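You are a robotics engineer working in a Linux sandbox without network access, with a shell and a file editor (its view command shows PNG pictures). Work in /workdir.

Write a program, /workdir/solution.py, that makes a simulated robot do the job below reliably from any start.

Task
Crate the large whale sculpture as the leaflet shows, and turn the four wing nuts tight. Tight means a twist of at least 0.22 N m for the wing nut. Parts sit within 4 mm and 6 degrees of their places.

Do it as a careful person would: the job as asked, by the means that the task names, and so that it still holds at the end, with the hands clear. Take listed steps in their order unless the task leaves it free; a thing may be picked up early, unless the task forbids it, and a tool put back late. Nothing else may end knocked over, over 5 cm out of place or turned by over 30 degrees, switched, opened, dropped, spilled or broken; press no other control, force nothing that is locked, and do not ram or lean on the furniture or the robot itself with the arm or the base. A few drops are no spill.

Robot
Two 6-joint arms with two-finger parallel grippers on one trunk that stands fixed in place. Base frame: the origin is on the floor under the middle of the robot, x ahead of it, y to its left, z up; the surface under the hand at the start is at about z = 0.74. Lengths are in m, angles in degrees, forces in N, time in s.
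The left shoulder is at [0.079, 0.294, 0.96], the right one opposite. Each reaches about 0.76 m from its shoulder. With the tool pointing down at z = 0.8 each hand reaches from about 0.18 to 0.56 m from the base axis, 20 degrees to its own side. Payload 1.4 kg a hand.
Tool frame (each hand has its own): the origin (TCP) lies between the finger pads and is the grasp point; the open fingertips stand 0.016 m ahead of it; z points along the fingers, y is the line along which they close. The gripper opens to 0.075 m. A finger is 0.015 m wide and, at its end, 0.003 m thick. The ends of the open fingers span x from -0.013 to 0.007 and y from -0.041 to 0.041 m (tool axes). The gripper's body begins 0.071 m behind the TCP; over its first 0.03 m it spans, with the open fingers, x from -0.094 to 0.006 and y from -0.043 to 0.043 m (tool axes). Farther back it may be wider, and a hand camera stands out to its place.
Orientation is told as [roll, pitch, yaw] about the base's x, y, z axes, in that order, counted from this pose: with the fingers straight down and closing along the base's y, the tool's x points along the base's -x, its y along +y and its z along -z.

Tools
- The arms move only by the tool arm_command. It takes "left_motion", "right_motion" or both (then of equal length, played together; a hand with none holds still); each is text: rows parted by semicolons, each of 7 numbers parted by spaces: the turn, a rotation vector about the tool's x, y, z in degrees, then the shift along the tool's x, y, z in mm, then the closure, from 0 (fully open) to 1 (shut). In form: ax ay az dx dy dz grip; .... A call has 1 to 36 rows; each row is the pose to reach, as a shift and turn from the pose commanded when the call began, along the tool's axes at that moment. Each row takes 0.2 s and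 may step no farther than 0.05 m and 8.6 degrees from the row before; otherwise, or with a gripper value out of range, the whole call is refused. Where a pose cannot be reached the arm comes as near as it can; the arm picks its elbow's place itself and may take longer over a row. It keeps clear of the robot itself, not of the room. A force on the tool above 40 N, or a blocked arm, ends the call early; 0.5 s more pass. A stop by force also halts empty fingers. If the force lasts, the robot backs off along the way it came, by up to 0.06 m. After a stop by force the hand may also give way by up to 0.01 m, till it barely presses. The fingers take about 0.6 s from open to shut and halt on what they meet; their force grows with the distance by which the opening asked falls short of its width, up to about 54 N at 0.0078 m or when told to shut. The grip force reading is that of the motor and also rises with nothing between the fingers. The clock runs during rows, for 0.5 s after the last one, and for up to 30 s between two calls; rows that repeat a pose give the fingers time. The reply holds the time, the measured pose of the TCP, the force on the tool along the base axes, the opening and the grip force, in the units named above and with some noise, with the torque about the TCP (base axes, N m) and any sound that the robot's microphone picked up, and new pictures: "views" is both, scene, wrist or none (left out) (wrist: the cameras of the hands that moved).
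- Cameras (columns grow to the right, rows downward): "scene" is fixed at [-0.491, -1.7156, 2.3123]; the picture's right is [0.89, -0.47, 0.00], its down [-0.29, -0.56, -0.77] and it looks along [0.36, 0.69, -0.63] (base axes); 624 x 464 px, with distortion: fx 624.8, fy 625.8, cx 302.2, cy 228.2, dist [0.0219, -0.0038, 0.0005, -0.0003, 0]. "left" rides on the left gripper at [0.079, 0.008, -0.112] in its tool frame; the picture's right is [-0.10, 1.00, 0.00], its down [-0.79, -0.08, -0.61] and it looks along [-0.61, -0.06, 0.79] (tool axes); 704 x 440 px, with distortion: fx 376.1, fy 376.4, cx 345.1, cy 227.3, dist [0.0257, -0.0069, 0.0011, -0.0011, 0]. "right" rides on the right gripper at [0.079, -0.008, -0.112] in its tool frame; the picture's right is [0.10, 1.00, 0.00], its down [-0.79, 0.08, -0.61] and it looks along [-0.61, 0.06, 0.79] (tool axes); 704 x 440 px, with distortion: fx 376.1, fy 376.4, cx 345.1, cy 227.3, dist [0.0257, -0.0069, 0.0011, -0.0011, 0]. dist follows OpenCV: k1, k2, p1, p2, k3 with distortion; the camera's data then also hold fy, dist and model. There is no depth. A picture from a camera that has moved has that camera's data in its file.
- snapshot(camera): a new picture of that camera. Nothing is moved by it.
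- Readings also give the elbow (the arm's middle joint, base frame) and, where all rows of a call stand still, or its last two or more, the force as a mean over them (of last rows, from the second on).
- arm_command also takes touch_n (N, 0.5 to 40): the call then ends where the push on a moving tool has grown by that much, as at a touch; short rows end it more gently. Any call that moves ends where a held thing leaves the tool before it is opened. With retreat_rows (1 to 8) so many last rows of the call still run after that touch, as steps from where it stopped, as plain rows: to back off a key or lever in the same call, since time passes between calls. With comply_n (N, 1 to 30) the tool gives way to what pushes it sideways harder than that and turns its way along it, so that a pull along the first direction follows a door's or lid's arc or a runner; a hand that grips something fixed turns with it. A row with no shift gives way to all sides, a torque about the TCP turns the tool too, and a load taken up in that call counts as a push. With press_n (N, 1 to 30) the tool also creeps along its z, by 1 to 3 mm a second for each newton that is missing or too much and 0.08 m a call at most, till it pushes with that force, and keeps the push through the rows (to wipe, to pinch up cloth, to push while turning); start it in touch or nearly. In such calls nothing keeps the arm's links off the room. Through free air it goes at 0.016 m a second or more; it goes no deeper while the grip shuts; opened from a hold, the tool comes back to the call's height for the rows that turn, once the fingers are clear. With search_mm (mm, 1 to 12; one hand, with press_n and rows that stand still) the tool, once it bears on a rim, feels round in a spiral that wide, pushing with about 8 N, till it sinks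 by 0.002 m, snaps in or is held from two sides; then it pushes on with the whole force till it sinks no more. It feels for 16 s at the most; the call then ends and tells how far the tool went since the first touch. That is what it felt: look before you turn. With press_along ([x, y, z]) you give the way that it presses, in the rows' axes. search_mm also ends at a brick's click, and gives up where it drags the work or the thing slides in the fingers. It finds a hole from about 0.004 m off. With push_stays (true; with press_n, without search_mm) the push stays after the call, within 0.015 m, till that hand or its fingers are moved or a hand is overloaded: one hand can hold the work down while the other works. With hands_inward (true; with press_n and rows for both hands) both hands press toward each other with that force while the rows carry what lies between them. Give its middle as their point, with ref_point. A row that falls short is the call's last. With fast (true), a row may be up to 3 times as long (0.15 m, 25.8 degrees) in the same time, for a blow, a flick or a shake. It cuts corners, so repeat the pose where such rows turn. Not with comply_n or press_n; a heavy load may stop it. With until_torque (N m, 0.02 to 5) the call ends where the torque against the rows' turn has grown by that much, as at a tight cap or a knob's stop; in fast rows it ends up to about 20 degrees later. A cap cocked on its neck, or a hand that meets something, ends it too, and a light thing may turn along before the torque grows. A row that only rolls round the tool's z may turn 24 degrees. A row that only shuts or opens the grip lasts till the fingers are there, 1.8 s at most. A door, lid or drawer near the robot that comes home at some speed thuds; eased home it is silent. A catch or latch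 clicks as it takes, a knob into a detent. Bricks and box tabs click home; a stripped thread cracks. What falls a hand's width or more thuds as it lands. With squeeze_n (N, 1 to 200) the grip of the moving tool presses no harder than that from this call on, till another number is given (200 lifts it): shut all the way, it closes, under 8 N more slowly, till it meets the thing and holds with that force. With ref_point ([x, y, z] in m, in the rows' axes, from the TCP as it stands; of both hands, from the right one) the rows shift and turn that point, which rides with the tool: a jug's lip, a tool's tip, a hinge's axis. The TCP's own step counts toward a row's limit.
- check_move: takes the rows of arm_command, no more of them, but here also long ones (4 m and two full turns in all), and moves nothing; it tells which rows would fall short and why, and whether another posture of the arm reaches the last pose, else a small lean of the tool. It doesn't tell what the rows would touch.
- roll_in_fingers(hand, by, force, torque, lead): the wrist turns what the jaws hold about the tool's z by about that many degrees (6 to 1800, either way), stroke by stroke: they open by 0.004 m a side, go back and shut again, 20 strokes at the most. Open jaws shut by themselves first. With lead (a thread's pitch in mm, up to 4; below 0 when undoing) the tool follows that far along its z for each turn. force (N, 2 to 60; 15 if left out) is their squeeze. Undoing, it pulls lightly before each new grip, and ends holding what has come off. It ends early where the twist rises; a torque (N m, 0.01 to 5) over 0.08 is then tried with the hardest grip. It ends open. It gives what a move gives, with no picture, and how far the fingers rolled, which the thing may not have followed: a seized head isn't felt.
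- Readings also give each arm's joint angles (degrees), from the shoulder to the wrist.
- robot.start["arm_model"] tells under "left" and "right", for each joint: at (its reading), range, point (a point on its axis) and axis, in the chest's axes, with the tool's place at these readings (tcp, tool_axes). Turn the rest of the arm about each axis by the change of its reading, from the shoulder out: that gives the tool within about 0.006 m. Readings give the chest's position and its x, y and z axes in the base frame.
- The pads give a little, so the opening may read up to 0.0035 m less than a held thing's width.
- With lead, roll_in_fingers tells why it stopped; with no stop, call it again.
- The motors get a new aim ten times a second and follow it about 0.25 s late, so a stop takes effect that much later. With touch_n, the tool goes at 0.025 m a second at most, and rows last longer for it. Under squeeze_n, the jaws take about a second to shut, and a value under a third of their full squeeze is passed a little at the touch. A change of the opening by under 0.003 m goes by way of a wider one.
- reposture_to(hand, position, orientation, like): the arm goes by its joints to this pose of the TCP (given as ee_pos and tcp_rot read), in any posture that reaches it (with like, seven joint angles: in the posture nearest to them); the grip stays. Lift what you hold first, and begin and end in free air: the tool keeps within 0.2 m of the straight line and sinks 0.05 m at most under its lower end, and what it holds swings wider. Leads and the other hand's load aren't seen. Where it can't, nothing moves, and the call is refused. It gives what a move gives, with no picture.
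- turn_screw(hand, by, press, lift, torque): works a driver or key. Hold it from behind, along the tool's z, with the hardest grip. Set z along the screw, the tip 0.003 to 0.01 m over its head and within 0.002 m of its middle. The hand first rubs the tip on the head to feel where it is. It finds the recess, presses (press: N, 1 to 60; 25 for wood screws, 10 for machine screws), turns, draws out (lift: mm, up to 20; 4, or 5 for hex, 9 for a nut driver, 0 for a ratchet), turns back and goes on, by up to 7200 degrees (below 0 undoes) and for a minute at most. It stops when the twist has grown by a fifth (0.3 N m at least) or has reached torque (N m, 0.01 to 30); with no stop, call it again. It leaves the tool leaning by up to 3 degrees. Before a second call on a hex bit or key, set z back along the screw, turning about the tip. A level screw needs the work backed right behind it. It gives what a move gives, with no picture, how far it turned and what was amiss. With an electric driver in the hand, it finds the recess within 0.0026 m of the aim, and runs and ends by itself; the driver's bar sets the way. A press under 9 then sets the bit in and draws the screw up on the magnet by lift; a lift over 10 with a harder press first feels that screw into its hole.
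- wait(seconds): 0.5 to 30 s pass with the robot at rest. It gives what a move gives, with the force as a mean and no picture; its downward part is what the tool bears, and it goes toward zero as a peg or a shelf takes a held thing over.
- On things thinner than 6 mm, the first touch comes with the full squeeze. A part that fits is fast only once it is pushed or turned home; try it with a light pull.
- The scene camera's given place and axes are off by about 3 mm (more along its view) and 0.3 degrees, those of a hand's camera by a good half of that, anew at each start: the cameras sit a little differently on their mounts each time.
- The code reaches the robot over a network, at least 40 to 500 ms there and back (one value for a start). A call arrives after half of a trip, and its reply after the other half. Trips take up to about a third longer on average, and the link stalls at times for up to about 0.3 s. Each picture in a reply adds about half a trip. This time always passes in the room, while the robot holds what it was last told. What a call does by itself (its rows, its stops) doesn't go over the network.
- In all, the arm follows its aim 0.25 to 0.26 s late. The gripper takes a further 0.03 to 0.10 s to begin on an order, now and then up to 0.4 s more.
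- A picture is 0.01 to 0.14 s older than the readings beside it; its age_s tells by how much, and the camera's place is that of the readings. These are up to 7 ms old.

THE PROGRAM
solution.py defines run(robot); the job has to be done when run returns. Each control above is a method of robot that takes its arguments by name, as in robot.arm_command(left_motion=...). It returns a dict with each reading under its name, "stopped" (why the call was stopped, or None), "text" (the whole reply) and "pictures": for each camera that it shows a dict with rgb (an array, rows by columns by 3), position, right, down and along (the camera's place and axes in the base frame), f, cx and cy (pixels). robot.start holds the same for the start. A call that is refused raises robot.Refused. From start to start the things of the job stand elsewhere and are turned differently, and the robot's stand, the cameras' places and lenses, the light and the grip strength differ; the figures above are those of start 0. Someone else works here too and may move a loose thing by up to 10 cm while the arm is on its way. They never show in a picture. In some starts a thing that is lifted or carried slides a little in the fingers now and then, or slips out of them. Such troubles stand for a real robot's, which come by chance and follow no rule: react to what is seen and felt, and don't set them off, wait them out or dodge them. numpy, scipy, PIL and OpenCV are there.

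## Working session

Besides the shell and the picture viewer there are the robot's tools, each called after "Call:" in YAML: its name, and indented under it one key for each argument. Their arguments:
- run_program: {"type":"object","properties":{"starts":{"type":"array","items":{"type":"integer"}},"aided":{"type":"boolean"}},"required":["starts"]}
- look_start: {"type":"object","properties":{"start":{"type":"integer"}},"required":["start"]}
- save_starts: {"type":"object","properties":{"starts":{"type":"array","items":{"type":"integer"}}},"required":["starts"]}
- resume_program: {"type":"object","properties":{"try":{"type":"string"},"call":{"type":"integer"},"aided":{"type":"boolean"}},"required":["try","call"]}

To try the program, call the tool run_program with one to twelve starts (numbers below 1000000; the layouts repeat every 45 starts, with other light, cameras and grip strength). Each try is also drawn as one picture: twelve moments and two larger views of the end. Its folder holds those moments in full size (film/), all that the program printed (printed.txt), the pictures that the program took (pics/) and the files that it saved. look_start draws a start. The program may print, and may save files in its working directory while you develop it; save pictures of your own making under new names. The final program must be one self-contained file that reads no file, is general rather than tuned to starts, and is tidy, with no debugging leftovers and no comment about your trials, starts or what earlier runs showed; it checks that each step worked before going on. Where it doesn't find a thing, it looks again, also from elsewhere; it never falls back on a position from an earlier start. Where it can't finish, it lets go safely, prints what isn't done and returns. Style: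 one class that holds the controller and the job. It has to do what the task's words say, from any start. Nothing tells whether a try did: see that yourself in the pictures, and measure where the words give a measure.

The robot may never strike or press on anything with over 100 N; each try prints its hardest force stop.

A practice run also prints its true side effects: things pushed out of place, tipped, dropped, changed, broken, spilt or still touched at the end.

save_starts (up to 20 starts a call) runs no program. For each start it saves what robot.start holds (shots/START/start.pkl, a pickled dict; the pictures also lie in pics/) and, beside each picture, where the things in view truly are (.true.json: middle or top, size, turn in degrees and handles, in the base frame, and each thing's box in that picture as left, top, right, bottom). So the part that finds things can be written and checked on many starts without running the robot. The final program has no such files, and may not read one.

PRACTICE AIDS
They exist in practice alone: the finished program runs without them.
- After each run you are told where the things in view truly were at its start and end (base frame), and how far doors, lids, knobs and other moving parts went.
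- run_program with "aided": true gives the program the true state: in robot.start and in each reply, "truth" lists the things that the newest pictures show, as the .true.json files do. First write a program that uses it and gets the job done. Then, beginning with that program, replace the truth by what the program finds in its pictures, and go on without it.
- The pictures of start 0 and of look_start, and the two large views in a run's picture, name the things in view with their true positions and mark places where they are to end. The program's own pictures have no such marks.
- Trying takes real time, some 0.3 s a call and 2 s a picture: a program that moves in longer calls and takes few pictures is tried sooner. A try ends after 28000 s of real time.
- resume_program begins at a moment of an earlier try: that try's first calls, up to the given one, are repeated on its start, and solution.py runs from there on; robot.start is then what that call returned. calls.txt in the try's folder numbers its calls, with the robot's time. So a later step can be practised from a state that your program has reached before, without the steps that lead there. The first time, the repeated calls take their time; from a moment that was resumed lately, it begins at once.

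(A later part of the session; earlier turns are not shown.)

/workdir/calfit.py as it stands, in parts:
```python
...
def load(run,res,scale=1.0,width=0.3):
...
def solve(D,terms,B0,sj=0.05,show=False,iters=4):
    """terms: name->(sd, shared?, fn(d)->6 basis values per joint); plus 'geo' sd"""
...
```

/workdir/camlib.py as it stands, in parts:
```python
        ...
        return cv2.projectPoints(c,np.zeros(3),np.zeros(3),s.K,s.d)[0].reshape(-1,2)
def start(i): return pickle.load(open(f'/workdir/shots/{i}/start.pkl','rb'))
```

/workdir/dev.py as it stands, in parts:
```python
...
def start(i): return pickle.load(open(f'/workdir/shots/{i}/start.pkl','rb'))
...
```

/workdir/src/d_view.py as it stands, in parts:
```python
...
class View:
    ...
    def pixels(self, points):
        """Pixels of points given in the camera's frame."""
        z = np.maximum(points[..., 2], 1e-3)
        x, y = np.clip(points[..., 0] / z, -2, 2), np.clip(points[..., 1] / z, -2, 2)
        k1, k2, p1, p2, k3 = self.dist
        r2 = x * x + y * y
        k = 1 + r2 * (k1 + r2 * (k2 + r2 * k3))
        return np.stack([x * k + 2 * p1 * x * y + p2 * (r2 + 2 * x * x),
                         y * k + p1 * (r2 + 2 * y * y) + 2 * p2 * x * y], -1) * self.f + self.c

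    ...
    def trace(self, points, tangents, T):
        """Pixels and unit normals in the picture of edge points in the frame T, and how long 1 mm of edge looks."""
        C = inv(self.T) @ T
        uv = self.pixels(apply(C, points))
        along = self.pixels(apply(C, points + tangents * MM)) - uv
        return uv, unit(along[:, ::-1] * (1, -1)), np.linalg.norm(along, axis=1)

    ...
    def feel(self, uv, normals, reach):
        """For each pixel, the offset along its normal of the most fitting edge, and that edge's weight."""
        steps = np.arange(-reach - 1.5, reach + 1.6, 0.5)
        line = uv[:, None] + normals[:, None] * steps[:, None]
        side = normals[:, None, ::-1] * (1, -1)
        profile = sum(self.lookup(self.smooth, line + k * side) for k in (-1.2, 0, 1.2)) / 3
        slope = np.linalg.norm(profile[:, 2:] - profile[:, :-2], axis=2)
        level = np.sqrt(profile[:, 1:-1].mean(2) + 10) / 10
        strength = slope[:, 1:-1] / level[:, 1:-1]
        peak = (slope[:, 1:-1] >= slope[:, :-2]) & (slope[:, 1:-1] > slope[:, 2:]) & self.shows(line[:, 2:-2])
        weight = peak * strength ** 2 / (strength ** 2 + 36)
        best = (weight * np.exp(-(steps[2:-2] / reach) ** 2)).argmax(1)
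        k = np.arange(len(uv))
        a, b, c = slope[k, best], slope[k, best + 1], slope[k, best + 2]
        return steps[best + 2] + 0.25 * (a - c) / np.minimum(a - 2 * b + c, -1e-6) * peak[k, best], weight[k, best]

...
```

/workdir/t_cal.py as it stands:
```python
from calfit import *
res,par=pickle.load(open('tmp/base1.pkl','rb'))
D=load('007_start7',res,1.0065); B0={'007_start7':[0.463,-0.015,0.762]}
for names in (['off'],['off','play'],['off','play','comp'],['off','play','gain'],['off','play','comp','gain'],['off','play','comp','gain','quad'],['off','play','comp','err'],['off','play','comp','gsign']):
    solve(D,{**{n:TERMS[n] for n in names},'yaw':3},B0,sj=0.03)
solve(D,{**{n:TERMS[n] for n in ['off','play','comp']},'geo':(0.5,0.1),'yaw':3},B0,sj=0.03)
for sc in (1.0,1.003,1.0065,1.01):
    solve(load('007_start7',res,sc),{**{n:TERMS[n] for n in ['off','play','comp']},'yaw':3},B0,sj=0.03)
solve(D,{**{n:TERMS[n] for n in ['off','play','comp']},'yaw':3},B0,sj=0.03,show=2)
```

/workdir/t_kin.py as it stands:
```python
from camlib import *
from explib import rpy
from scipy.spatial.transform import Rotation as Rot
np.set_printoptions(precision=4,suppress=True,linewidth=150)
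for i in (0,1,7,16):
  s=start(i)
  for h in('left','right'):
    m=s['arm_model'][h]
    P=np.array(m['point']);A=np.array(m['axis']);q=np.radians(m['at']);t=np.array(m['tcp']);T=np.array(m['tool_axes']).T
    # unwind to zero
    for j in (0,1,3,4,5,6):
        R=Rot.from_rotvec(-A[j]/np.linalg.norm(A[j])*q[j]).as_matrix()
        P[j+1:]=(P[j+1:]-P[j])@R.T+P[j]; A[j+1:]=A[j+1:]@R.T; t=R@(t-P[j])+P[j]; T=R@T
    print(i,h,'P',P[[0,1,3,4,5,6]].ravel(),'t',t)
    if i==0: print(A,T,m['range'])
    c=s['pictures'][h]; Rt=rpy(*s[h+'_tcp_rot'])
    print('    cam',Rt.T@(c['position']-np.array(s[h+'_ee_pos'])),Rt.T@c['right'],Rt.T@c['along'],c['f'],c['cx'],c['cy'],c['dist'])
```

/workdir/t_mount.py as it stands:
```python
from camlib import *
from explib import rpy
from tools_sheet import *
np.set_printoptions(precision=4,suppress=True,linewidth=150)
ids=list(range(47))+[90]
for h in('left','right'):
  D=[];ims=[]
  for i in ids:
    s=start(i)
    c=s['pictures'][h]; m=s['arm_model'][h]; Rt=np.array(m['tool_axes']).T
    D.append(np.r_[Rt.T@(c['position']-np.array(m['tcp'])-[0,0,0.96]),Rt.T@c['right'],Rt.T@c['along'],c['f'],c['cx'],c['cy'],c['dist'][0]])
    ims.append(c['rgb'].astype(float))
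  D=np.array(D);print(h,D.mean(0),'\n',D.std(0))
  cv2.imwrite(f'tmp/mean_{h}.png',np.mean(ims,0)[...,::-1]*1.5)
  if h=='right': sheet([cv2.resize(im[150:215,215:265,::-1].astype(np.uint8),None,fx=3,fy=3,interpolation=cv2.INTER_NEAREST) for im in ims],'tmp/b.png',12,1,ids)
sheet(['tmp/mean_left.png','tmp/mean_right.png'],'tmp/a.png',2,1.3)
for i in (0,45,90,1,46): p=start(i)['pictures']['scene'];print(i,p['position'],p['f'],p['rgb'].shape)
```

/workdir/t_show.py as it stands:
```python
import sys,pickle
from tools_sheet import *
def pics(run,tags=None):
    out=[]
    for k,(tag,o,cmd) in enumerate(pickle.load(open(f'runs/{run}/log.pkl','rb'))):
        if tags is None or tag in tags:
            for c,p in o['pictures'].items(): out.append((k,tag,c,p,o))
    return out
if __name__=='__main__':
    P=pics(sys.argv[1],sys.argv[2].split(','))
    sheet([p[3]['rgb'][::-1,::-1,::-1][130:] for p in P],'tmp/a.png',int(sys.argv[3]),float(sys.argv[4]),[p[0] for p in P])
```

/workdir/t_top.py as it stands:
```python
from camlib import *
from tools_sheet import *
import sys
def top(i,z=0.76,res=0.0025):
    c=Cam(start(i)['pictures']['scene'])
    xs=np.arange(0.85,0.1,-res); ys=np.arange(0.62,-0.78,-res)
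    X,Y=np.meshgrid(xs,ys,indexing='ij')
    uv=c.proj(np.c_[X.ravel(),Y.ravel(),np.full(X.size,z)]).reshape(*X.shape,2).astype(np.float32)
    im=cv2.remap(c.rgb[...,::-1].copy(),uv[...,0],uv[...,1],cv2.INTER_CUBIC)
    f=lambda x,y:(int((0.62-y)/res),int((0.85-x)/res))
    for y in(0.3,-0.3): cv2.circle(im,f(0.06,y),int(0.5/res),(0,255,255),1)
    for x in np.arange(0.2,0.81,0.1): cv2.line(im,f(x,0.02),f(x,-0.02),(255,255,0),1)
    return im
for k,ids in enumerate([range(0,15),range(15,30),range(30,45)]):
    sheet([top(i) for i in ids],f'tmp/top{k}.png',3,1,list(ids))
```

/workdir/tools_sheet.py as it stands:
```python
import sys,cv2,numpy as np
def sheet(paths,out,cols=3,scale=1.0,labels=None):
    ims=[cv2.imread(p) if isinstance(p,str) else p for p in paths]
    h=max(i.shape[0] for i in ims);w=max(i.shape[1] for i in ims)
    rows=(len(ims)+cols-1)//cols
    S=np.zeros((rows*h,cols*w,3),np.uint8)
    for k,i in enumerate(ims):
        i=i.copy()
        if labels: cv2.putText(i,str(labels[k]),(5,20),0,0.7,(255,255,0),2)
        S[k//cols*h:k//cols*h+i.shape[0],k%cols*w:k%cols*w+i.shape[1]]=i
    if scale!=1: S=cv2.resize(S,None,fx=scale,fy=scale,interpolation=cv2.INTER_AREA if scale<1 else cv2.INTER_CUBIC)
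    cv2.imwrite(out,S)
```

View /workdir/tmp/a.png

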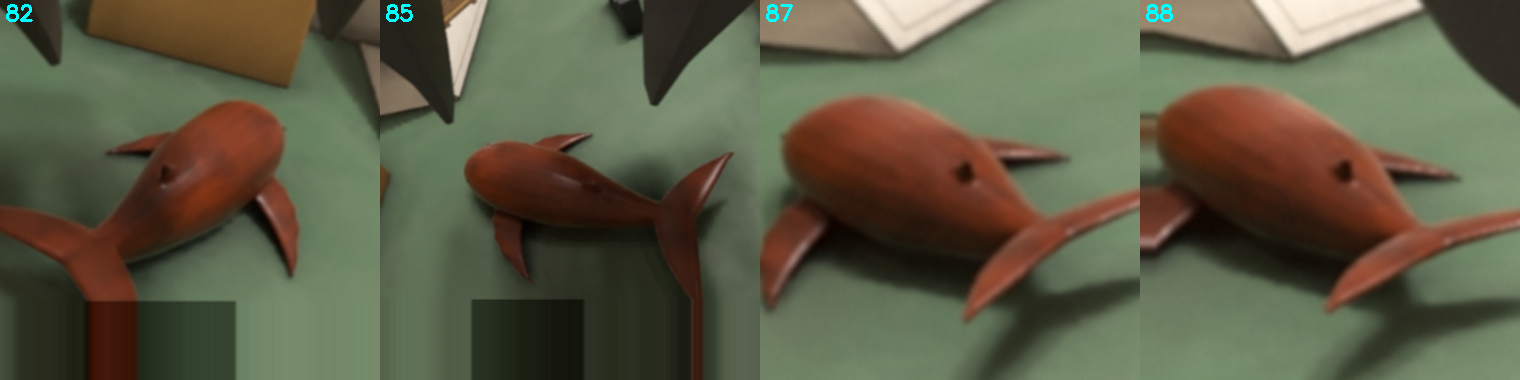

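```bash
cd /workdir && cat > t_x.py <<'E'
from dev import *
ims=[np.ascontiguousarray(start(i)['pictures']['left']['rgb'][:330,:,::-1][::-1,::-1]) for i in range(0,45,2)]+[np.ascontiguousarray(start(90)['pictures']['left']['rgb'][:330,:,::-1][::-1,::-1])]
sheet(ims,'tmp/a.png',4,0.5,labels=list(range(0,45,2))+[90])
E
python3 t_x.py
```

```text
(no output)
```

View /workdir/tmp/a.png

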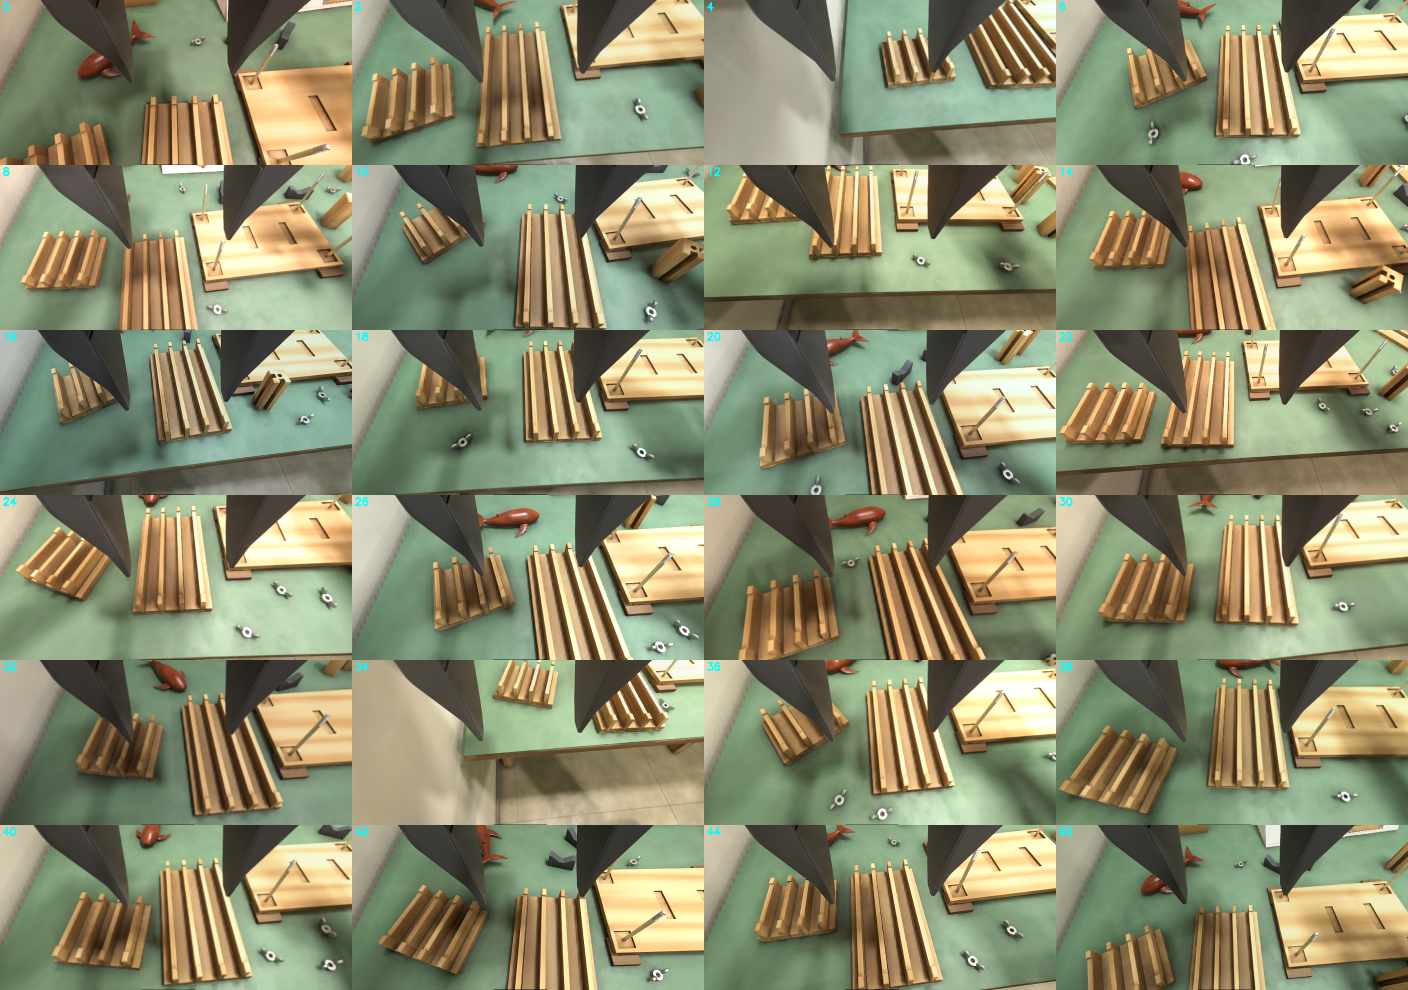

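```bash
cd /workdir && mkdir -p old && cp -r src old/src0 && mv t_base*.py t_parts*.py t_cal.py t_kin.py t_mount.py t_show.py t_top.py ba.py camlib.py old/ && cp dev.py old/dev0.py && rm src/*.py
cat > src/a_head.py <<'E'
"""Crates the large whale sculpture: cradles, whale, posts, two rounds of slats, lid and four wing nuts.

All poses are 4 x 4 matrices in the crate's frame, whose origin is the middle of the base's top face. The arms' readings
are some degrees off, so one Kalman filter estimates their errors together with the poses of the things, from the edges
of each thing's model fitted to the hand cameras' pictures.
"""
from types import SimpleNamespace as Record

import cv2
import numpy as np
from scipy.spatial import ConvexHull
from scipy.spatial.transform import Rotation

MM = 0.001
DEG = np.pi / 180
EX, EY, EZ = np.eye(3)
E
cat > src/b_geom.py <<'E'


# ---------------------------------------------------------------- rigid poses

def unit(v):
    v = np.asarray(v, float)
    return v / np.maximum(np.linalg.norm(v, axis=-1, keepdims=True), 1e-12)


def norm(v):
    return np.linalg.norm(v, axis=-1)


def wrap(angle, period=2 * np.pi):
    return (angle + period / 2) % period - period / 2


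def turn(vector):
    vector = np.asarray(vector, float)
    return cv2.Rodrigues(vector)[0] if vector.ndim == 1 else Rotation.from_rotvec(vector).as_matrix()


def rotvec(R):
    return Rotation.from_matrix(R).as_rotvec()


def pose(p=(0, 0, 0), R=np.eye(3)):
    p = np.asarray(p, float)
    T = np.zeros(np.broadcast_shapes(p.shape[:-1], R.shape[:-2]) + (4, 4))
    T[..., :3, :3], T[..., :3, 3], T[..., 3, 3] = R, p, 1
    return T


def flat(x, y, z, yaw=0.0):
    """An upright pose from millimetres and degrees."""
    return pose(np.array([x, y, z]) * MM, turn(EZ * yaw * DEG))


def inv(T):
    R = np.swapaxes(T[..., :3, :3], -1, -2)
    return pose(-(R @ T[..., :3, 3:])[..., 0], R)


def apply(T, points):
    points = np.asarray(points, float)
    if points.ndim == 1:
        return T[..., :3, :3] @ points + T[..., :3, 3]
    return points @ np.swapaxes(T[..., :3, :3], -1, -2) + T[..., None, :3, 3]


def shifted(T, d):
    return pose(T[..., :3, 3] + d, T[..., :3, :3])


def swung(T, vector, point):
    """T turned by a rotation vector about a point."""
    return pose(point, turn(vector)) @ shifted(T, -np.asarray(point))


def nudge(T, d):
    """T moved by d = (shift, rotation vector) in its own axes."""
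    return T @ pose(d[..., :3], turn(d[..., 3:]))


def offset(A, B):
    """The d for which nudge(A, d) is B."""
    D = inv(A) @ B
    return np.concatenate([D[..., :3, 3], rotvec(D[..., :3, :3])], -1)


def adjoint(T):
    """Takes a small nudge in the axes of T to the same motion in the axes that T is given in."""
    A = np.zeros((6, 6))
    A[:3, :3] = A[3:, 3:] = T[:3, :3]
    A[:3, 3:] = np.cross(T[:3, 3], T[:3, :3].T).T
    return A


def yaw_of(T):
    return np.arctan2(T[..., 1, 0], T[..., 0, 0])


def spread(shift_mm, turn_deg, axes=np.eye(3)):
    """Covariance of a nudge from its standard deviations along the columns of axes."""
    A = np.kron(np.eye(2), axes) * np.r_[np.ones(3) * shift_mm * MM, np.ones(3) * turn_deg * DEG]
    return A @ A.T
E
cat > src/c_shape.py <<'E'


# ---------------------------------------------------------------- shapes: edges to see and convex solids to avoid

def rectangle(w, h, x=0.0, y=0.0):
    return np.array([(-w, -h), (w, -h), (w, h), (-w, h)]) / 2 + (x, y)


def circle(radius, x=0.0, y=0.0, n=12):
    a = np.arange(n) * 2 * np.pi / n
    return np.c_[np.cos(a), np.sin(a)] * radius * (1 + 0.66 * (1 / np.cos(np.pi / n) - 1)) + (x, y)


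def edge(a, b, n1, n2):
    """A straight edge, in millimetres, between faces with the normals n1 and n2."""
    return [("edge", np.array([a, b, unit(n1), unit(n2)], float))]


def rim(outline, z, up=1, hollow=False):
    """The edges round a level face, or round a hole in it; the outline runs anticlockwise."""
    return [piece for a, b in zip(outline, np.roll(outline, -1, 0))
            for piece in edge((*a, z), (*b, z), EZ * up, EZ * up if hollow else (b[1] - a[1], a[0] - b[0], 0))]


def prism(outline, z0, z1, bevel=0.0):
    outline = np.asarray(outline, float)
    along = unit(np.roll(outline, -1, 0) - outline)
    sides = np.c_[along[:, 1], -along[:, 0], np.zeros(len(along))]
    pieces = rim(outline, z0 + bevel, -1) + rim(outline, z1 - bevel)
    for k, p in enumerate(outline):
        if np.cross(sides[k - 1], sides[k])[2] > 0.55:
            pieces += edge((*p, z0 + 1), (*p, z1 - 1), sides[k - 1], sides[k])
    return pieces


def pocket(outline, depth):
    floor = []
    for a, b in zip(outline, np.roll(outline, -1, 0)):
        wall = unit([a[1] - b[1], b[0] - a[0], 0]) - 0.45 * EZ
        floor += edge((*a, -depth), (*b, -depth), wall, wall)
    return rim(outline, 0, hollow=True) + floor


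def tube(*stations):
    """A round body through stations (x, y, z, radius); its outline depends on the view."""
    return [("tube", np.array([a, b], float)) for a, b in zip(stations, stations[1:])]


def solid(corners):
    return [("solid", np.array(corners, float))]


def block(outline, z0, z1):
    return solid([(*p, z) for p in outline for z in (z0, z1)])


def moved(pieces, T):
    result = []
    for kind, data in pieces:
        data, places = data.copy(), 2 if kind == "edge" else len(data)
        data[:, :3] = data[:, :3] @ T[:3, :3].T
        data[:places, :3] += T[:3, 3] / MM
        result.append((kind, data))
    return result


def stood_up(pieces):
    """Pieces drawn in the xy plane, turned into the xz plane."""
    return moved(pieces, pose(R=turn(EX * np.pi / 2)))


def make_shape(pieces, pitch):
    """Samples the pieces every pitch millimetres into arrays in metres."""
    edges, tubes, planes, corners = [np.zeros((0, 12))], [np.zeros((0, 9))], [], []
    for kind, data in pieces:
        if kind == "solid":
            planes.append(np.unique(ConvexHull(data * MM).equations.round(6), axis=0))
            corners.append(data * MM)
            continue
        step = data[1] - data[0]
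        n = max(1, round(norm(step) / pitch))
        line = (data[0] + np.outer((np.arange(n) + 0.5) / n, step)) * MM
        if kind == "edge":
            edges.append(np.c_[line, np.tile(np.r_[unit(step), data[2], data[3]], (n, 1))])
        else:
            tubes += [np.c_[line, np.tile(np.r_[unit(step[:3]), step[3] / norm(step[:3]), side], (n, 1))]
                      for side in (1, -1)]
    most = max(len(p) for p in planes)
    low, high = np.vstack(corners).min(0), np.vstack(corners).max(0)
    shape = Record(edges=np.vstack(edges), tubes=np.vstack(tubes), corners=corners, middle=(low + high) / 2,
                   half=(high - low) / 2, planes=np.array([p[np.arange(most) % len(p)] for p in planes]))
    trial = np.random.default_rng(0).uniform(low, high, (1500, 3))
    shape.core = trial[distance(shape, trial) < -1.2 * MM][:24]
    return shape


def outline(shape, eye, every=1):
    """Points and tangents of the shape's edges, and which of them face each eye; all in the shape's frame."""
    E, U, eye = shape.edges[::every], shape.tubes[::every | 1], eye[..., None, :]
    ray = unit(eye - E[:, :3])
    facing = np.maximum((ray * E[:, 6:9]).sum(-1), (ray * E[:, 9:12]).sum(-1)) > 0.08
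    points, tangents = np.broadcast_to(E[:, :3], ray.shape), np.broadcast_to(E[:, 3:6], ray.shape)
    if not len(U):
        return points, tangents, facing
    ray = unit(eye - U[:, :3])
    across = U[:, 4:7] - ray * (ray * U[:, 4:7]).sum(-1, keepdims=True)
    lean = np.clip(U[:, 7] / np.maximum(norm(across), 0.02), -1, 1)[..., None]
    normal = U[:, 8:] * np.sqrt(1 - lean ** 2) * np.cross(ray, unit(across)) - lean * unit(across)
    return (np.concatenate([points, U[:, :3] + U[:, 3:4] * normal], -2),
            np.concatenate([tangents, np.cross(ray, normal)], -2),
            np.concatenate([facing, np.abs(lean[..., 0]) < 1], -1))


def distance(shape, points):
    """A lower bound of each point's distance from the shape, below zero inside it."""
    planes = shape.planes.reshape(-1, 4)
    heights = points @ planes[:, :3].T + planes[:, 3]
    return heights.reshape(*points.shape[:-1], *shape.planes.shape[:2]).max(-1).min(-1)


def hidden(shape, eye, points):
    """Which points lie behind the shape; all in the shape's frame."""
    length = norm(points - eye)
    rays = (points - eye) / length[:, None]
    depth, radius = rays @ (shape.middle - eye), norm(shape.half)
    near = np.flatnonzero((np.sum((shape.middle - eye) ** 2) - depth ** 2 < radius ** 2) & (depth - radius < length))
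    result = np.zeros(len(points), bool)
    if len(near):
        slope = np.tensordot(rays[near], shape.planes[..., :3], (1, 2)) + 1e-12
        t = -(shape.planes[..., :3] @ eye + shape.planes[..., 3] + 0.4 * MM) / slope
        enter = np.maximum(np.where(slope < 0, t, -np.inf).max(2), 0)
        leave = np.minimum(np.where(slope > 0, t, np.inf).min(2), length[near, None])
        result[near] = (enter < leave).any(1)
    return result
E
cat > src/e_view.py <<'E'


# ---------------------------------------------------------------- pictures and the fitting of shapes to them

def make_view(picture):
    """A picture with its lens; T is to hold the camera's pose and free is 0 where the robot is in the way."""
    rgb = np.ascontiguousarray(picture["rgb"])
    free = np.zeros(rgb.shape[:2], np.uint8)
    free[3:-3, 3:-3] = 1
    return Record(f=np.array([picture["f"], picture.get("fy", picture["f"])]), c=np.array([picture["cx"], picture["cy"]]),
                  dist=np.array(picture.get("dist", np.zeros(5)), float), free=free, slopes={}, T=np.eye(4),
                  smooth=cv2.GaussianBlur(rgb.astype(np.float32), (0, 0), 0.7))


def pixels(view, points):
    """Pixels of points given in the camera's frame."""
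    z = np.maximum(points[..., 2], 1e-3)
    x, y = np.clip(points[..., 0] / z, -1.6, 1.6), np.clip(points[..., 1] / z, -1.6, 1.6)
    k1, k2, p1, p2, k3 = view.dist
    r2 = x * x + y * y
    k = 1 + r2 * (k1 + r2 * (k2 + r2 * k3))
    return np.stack([x * k + 2 * p1 * x * y + p2 * (r2 + 2 * x * x),
                     y * k + p1 * (r2 + 2 * y * y) + 2 * p2 * x * y], -1) * view.f + view.c


def project(view, points):
    return pixels(view, apply(inv(view.T), points))


def cells(view, uv):
    """Row and column of the nearest pixel, which is on the border for all that lies outside."""
    h, w = view.free.shape
    return np.clip(uv[..., 1] + 0.5, 0, h - 1).astype(int), np.clip(uv[..., 0] + 0.5, 0, w - 1).astype(int)


def sample(image, uv):
    """The image's values between its pixels; uv has two leading axes."""
    return cv2.remap(image, uv.astype(np.float32), None, cv2.INTER_LINEAR)


def silhouette(view, bodies, grow=0):
    """The mask of the convex hulls of some sets of points."""
    mask = np.zeros_like(view.free)
    for corners in bodies:
        corners = apply(inv(view.T), corners)
        if (corners[:, 2] > 0.015).all():
            cv2.fillConvexPoly(mask, cv2.convexHull(pixels(view, corners).round().astype(np.int32)), 1)
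    return cv2.dilate(mask, cv2.getStructuringElement(cv2.MORPH_ELLIPSE, (2 * grow + 1, 2 * grow + 1)))


def visible_edges(view, shape, T, others=()):
    """The points and tangents, in the shape's frame, of the edges that neither it nor others [(shape, pose)] hide."""
    points, tangents, keep = outline(shape, apply(inv(T), view.T[:3, 3]))
    keep = keep & (view.free[cells(view, project(view, apply(T, points)))] > 0)
    points, tangents = points[keep], tangents[keep]
    for other, P in [(shape, T), *others]:
        keep = ~hidden(other, apply(inv(P), view.T[:3, 3]), apply(inv(P) @ T, points))
        points, tangents = points[keep], tangents[keep]
    return points, tangents


def trace(view, points, tangents, T):
    """Pixels and unit normals in the picture of edge points in the frame T, and how long 1 mm of edge looks."""
    C = inv(view.T) @ T
    uv = pixels(view, apply(C, points))
    along = pixels(view, apply(C, points + tangents * MM)) - uv
    return uv, unit(along[..., ::-1] * (1, -1)), norm(along)


def slope_map(view, blur):
    """Edge strength from 0 to 255 for eight directions, each widened by blur pixels."""
    if blur not in view.slopes:
        image = np.sqrt(view.smooth + 4)
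        gx, gy = (cv2.Sobel(image, -1, *d, scale=1 / 8) for d in ((1, 0), (0, 1)))
        xx, xy, yy = (cv2.transform(a * b, np.ones((1, 3))) for a, b in ((gx, gx), (gx, gy), (gy, gy)))
        size = np.sqrt((xx - yy) ** 2 + 4 * xy ** 2) + 1e-9
        strength = 255 * size / (size + 0.04) * view.free
        kernel = cv2.getStructuringElement(cv2.MORPH_ELLIPSE, (2 * blur - 1, 2 * blur - 1))
        maps = []
        for a in np.arange(8) * np.pi / 4:
            match = np.maximum(((xx - yy) * float(np.cos(a)) + 2 * xy * float(np.sin(a))) / size, 0) ** 2
            match = cv2.dilate((match * match * strength).astype(np.uint8), kernel)
            maps.append(cv2.GaussianBlur(match, (0, 0), 0.3 + 0.6 * blur))
        view.slopes[blur] = np.stack(maps)
    return view.slopes[blur]


def edge_support(view, shape, tries, blur, mask=None, most=120):
    """For each pose in tries, the summed strength of the shape's edges and their number, as parts of all its edges."""
    every = max(1, (len(shape.edges) + len(shape.tubes)) // most)
    mask, strength, number = view.free if mask is None else mask, [], []
    for T in np.array_split(tries, 1 + len(tries) // 1000):
        points, tangents, facing = outline(shape, apply(inv(T), view.T[:3, 3]), every)
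        uv, normals, _ = trace(view, points, tangents, T)
        direction = np.round(np.arctan2(normals[..., 1], normals[..., 0]) * 8 / np.pi).astype(int) % 8
        row, column = cells(view, uv)
        seen = facing & (mask[row, column] > 0)
        total = np.maximum(facing.sum(1), 1)
        strength.append((slope_map(view, blur)[direction, row, column] * seen).sum(1) / 255 / total)
        number.append(seen.sum(1) / total)
    return np.concatenate(strength), np.concatenate(number)


def climb(score, T, cov, blurs, count=250):
    """Random search round T, from coarse to fine, for the pose with the best score(tries, blur)."""
    rng, best = np.random.default_rng(0), 0.0
    for blur in blurs:
        steps = rng.standard_normal((count, 6)) @ np.linalg.cholesky(cov + 1e-14 * np.eye(6)).T
        steps[0] = 0
        scores = score(nudge(T, steps), blur)
        elite = steps[np.argsort(-scores)[:count // 12]]
        T, best, cov = nudge(T, elite[0]), scores.max(), 0.6 * np.cov(elite.T) + 0.12 * cov
    return T, best


def nearest_edges(view, uv, normals, reach):
    """For each pixel, the offset along its normal of the most fitting edge, and that edge's weight."""
    steps = np.arange(-reach - 1.5, reach + 1.6, 0.5)
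    line = uv[:, None] + normals[:, None] * steps[:, None]
    side = normals[:, None, ::-1] * (1, -1)
    profile = sum(sample(view.smooth, line + k * side) for k in (-1.2, 0, 1.2)) / 3
    slope = norm(profile[:, 2:] - profile[:, :-2])
    strength = slope[:, 1:-1] * 10 / np.sqrt(profile[:, 2:-2].mean(2) + 10)
    peak = (slope[:, 1:-1] >= slope[:, :-2]) & (slope[:, 1:-1] > slope[:, 2:])
    weight = peak * view.free[cells(view, line[:, 2:-2])] * strength ** 2 / (strength ** 2 + 36)
    best, k = (weight * np.exp(-(steps[2:-2] / reach) ** 2)).argmax(1), np.arange(len(uv))
    a, b, c = slope[k, best], slope[k, best + 1], slope[k, best + 2]
    return steps[best + 2] + 0.25 * (a - c) / np.minimum(a - 2 * b + c, -1e-6) * peak[k, best], weight[k, best]


def pixel_jacobian(view, points, normals, T):
    """How far the pixels of points in the frame T move along their normals as T is nudged."""
    C = inv(view.T) @ T
    X = apply(C, points)
    g = np.c_[normals * view.f, -(normals * view.f * X[:, :2]).sum(1) / X[:, 2]] / X[:, 2:] @ C[:3, :3]
    return np.c_[g, np.cross(points, g)]


def fit_shape(views, shape, T, cov, others=(), reaches=(5, 3, 2, 2), start=None):
    """Fits the shape's pose to pictures; cov is how far T may be off. share is the part of the edges that was found."""
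    prior, now = np.linalg.inv(cov), T if start is None else start
    for reach in reaches:
        matches = []
        for view in views:
            points, tangents = visible_edges(view, shape, now, others)
            if len(points) >= 6:
                uv, normals, length = trace(view, points, tangents, now)
                gap, weight = nearest_edges(view, uv, normals, reach)
                size = np.minimum(length * shape.pitch / 4, 1)
                matches.append((view, points, normals, uv + normals * gap[:, None], weight, size))
        if not matches:
            return Record(T=T, info=np.zeros((6, 6)), share=0.0, seen=0.0)
        weight, size = (np.concatenate([m[k] for m in matches]) for k in (4, 5))
        for _ in range(4):
            miss = np.concatenate([((found - project(v, apply(now, p))) * n).sum(1) for v, p, n, found, *_ in matches])
            J = np.vstack([pixel_jacobian(v, p, n, now) for v, p, n, *_ in matches])
            w = size * weight / (1 + (miss / (0.3 * reach)) ** 2) ** 2
            info = J.T @ (J * w[:, None])
            now = nudge(now, np.linalg.solve(info + prior, J.T @ (w * miss) - prior @ offset(T, now)))
    good = (np.abs(miss) < 1.2) * np.minimum(weight * 2, 1)
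    return Record(T=now, info=info, share=(good * size).sum() / size.sum(), seen=size.sum())


def tints(view):
    """Red and blue against green, as logarithms, and the brightness."""
    image = np.log(cv2.GaussianBlur(view.smooth, (0, 0), 1.0) + 6)
    return image[..., 0] - image[..., 1], image[..., 2] - image[..., 1], image[..., 1]
E
sed -i 's/half=(high - low) \/ 2, planes=/half=(high - low) \/ 2, pitch=pitch, planes=/' src/c_shape.py
cat > dev.py <<'E'
import glob,pickle,sys,time,json,os
os.environ.setdefault('OMP_NUM_THREADS','1');os.environ.setdefault('OPENBLAS_NUM_THREADS','1')
for _f in sorted(glob.glob('/workdir/src/*.py')): exec(compile(open(_f).read(),_f,'exec'))
from tools_sheet import sheet
np.set_printoptions(precision=4,suppress=True,linewidth=170)
U6=np.repeat([MM,DEG],3)
def start(i): return pickle.load(open(f'/workdir/shots/{i}/start.pkl','rb'))
def pics(run,tags=None):
    out=[]
    for k,(tag,o,cmd) in enumerate(pickle.load(open(f'/workdir/runs/{run}/log.pkl','rb'))):
        if tags is None or tag in tags:
            for c,p in o['pictures'].items(): out.append((k,tag,c,p,o))
    return out
def draw(v,items,s=1,crop=None,flip=True,rgb=None,colours=None,mask=False):
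    """items: [(shape,T)]"""
    im=np.clip(v.smooth,0,255).astype(np.uint8) if rgb is None else rgb
    im=np.ascontiguousarray(im[...,::-1])
    if mask: im[v.free==0]=im[v.free==0]//2+np.array([60,0,0],np.uint8)
    im=cv2.resize(im,None,fx=s,fy=s,interpolation=cv2.INTER_CUBIC)
    for k,(shape,T) in enumerate(items):
        p,t=visible_edges(v,shape,T,items[:k]+items[k+1:])
        if len(p)==0: continue
        for u in (project(v,apply(T,p))+0.5)*s-0.5:
            cv2.circle(im,(int(round(u[0]*8)),int(round(u[1]*8))),5 if s<2 else 9,colours[k] if colours else (255,0,255),-1,cv2.LINE_AA,3)
    if crop is not None: im=im[max(0,int(crop[1]*s)):int(crop[3]*s),max(0,int(crop[0]*s)):int(crop[2]*s)]
    return np.ascontiguousarray(im[::-1,::-1] if flip else im)
def ortho(views,origin,du,dv,nu,nv,res,grid=10):
    U,V=np.meshgrid(np.arange(nu/res)*res,np.arange(nv/res)*res)
    X=(np.array(origin)+U[...,None]*np.array(du)+V[...,None]*np.array(dv))*MM
    L=[]
    for v in views:
        uv=project(v,X).astype(np.float32)
        im=cv2.remap(v.smooth,uv,None,cv2.INTER_CUBIC); m=cv2.remap(v.free,uv,None,cv2.INTER_NEAREST)
        im[m==0]=np.nan; L.append(im)
    import warnings; warnings.simplefilter('ignore')
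    im=np.clip(np.nan_to_num(np.nanmedian(L,0)),0,255)[...,::-1].astype(np.uint8).copy()
    a0=np.dot(origin,du);b0=np.dot(origin,dv)
    for a in np.arange(np.ceil(a0/grid)*grid,a0+nu,grid):
        x=int(round((a-a0)/res)); cv2.line(im,(x,0),(x,8),(255,255,0)); 
        if a%(2*grid)==0 or grid/res>40: cv2.putText(im,'%d'%(a*np.sum(du)),(x-10,20),0,0.35,(255,255,0))
    for b in np.arange(np.ceil(b0/grid)*grid,b0+nv,grid):
        y=int(round((b-b0)/res)); cv2.line(im,(0,y),(8,y),(255,255,0)); cv2.putText(im,'%d'%(b*np.sum(dv)),(10,y+4),0,0.35,(255,255,0))
    return im
def rough_mask(v,h):
    P=np.array([(243,160),(232,162),(15,365),(15,440),(650,440),(630,360),(455,178),(440,178),(432,230),(432,345),(235,345),(252,220)])
    if h=='left': P=P*[-1,1]+[686,0]
    m=np.zeros_like(v.free); cv2.fillPoly(m,[P.astype(np.int32)],1); 
    P2=np.array([(232,162),(190,205),(75,290),(15,365),(235,345)]);P3=np.array([(455,178),(490,220),(590,295),(630,360),(432,345)])
    for Q in(P2,P3): cv2.fillPoly(m,[(Q*[-1,1]+[686,0] if h=='left' else Q).astype(np.int32)],1)
    v.free&=1-cv2.dilate(m,np.ones((13,13),np.uint8))
E
cat > t_x.py <<'E'
from dev import *
par,Ts=pickle.load(open('tmp/parts2.pkl','rb'))
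B=pickle.load(open('tmp/cams7.pkl','rb'))[1]
V={}
for k,tag,h,p,o in pics('007_start7'):
    if k in Ts: v=make_view(p); rough_mask(v,h); v.T=inv(B)@Ts[k]; V[k]=v
a=ortho(list(V.values()),(480,720,-25.7),(0,-1,0),(-1,0,0),1500,820,1.2,50)
cv2.imwrite('tmp/a.png',a)
E
python3 t_x.py
```

```text
bash:  2293 Killed                     python3 t_x.py
```

View /workdir/tmp/a.png

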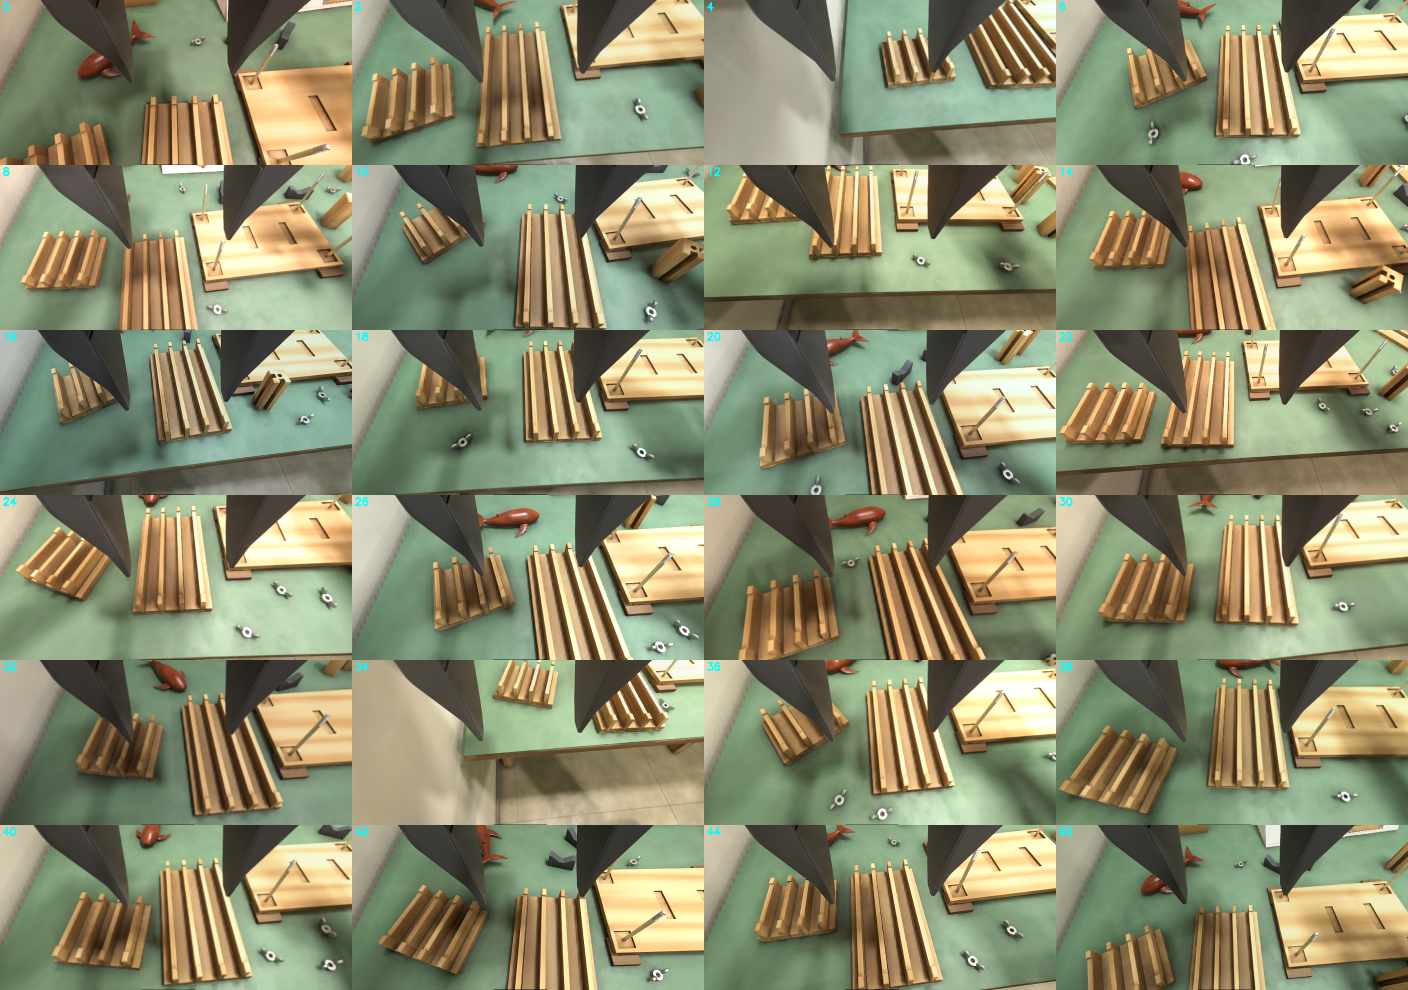

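```bash
cd /workdir && rm tmp/a.png && sed -i 's/a=ortho(list(V.values()),(480,720,-25.7),(0,-1,0),(-1,0,0),1500,820,1.2,50)/a=ortho([V[k] for k in (4,6,9,14,24,41,44,47,49,53,57,64,66,76,79,85,87,91,94,97)],(480,720,-25.7),(0,-1,0),(-1,0,0),1500,820,1.5,50)/' t_x.py && python3 t_x.py; free -m
```

```text
               total        used        free      shared  buff/cache   available
Mem:            3984         362        3506          13         333        3621
Swap:              0           0           0
```

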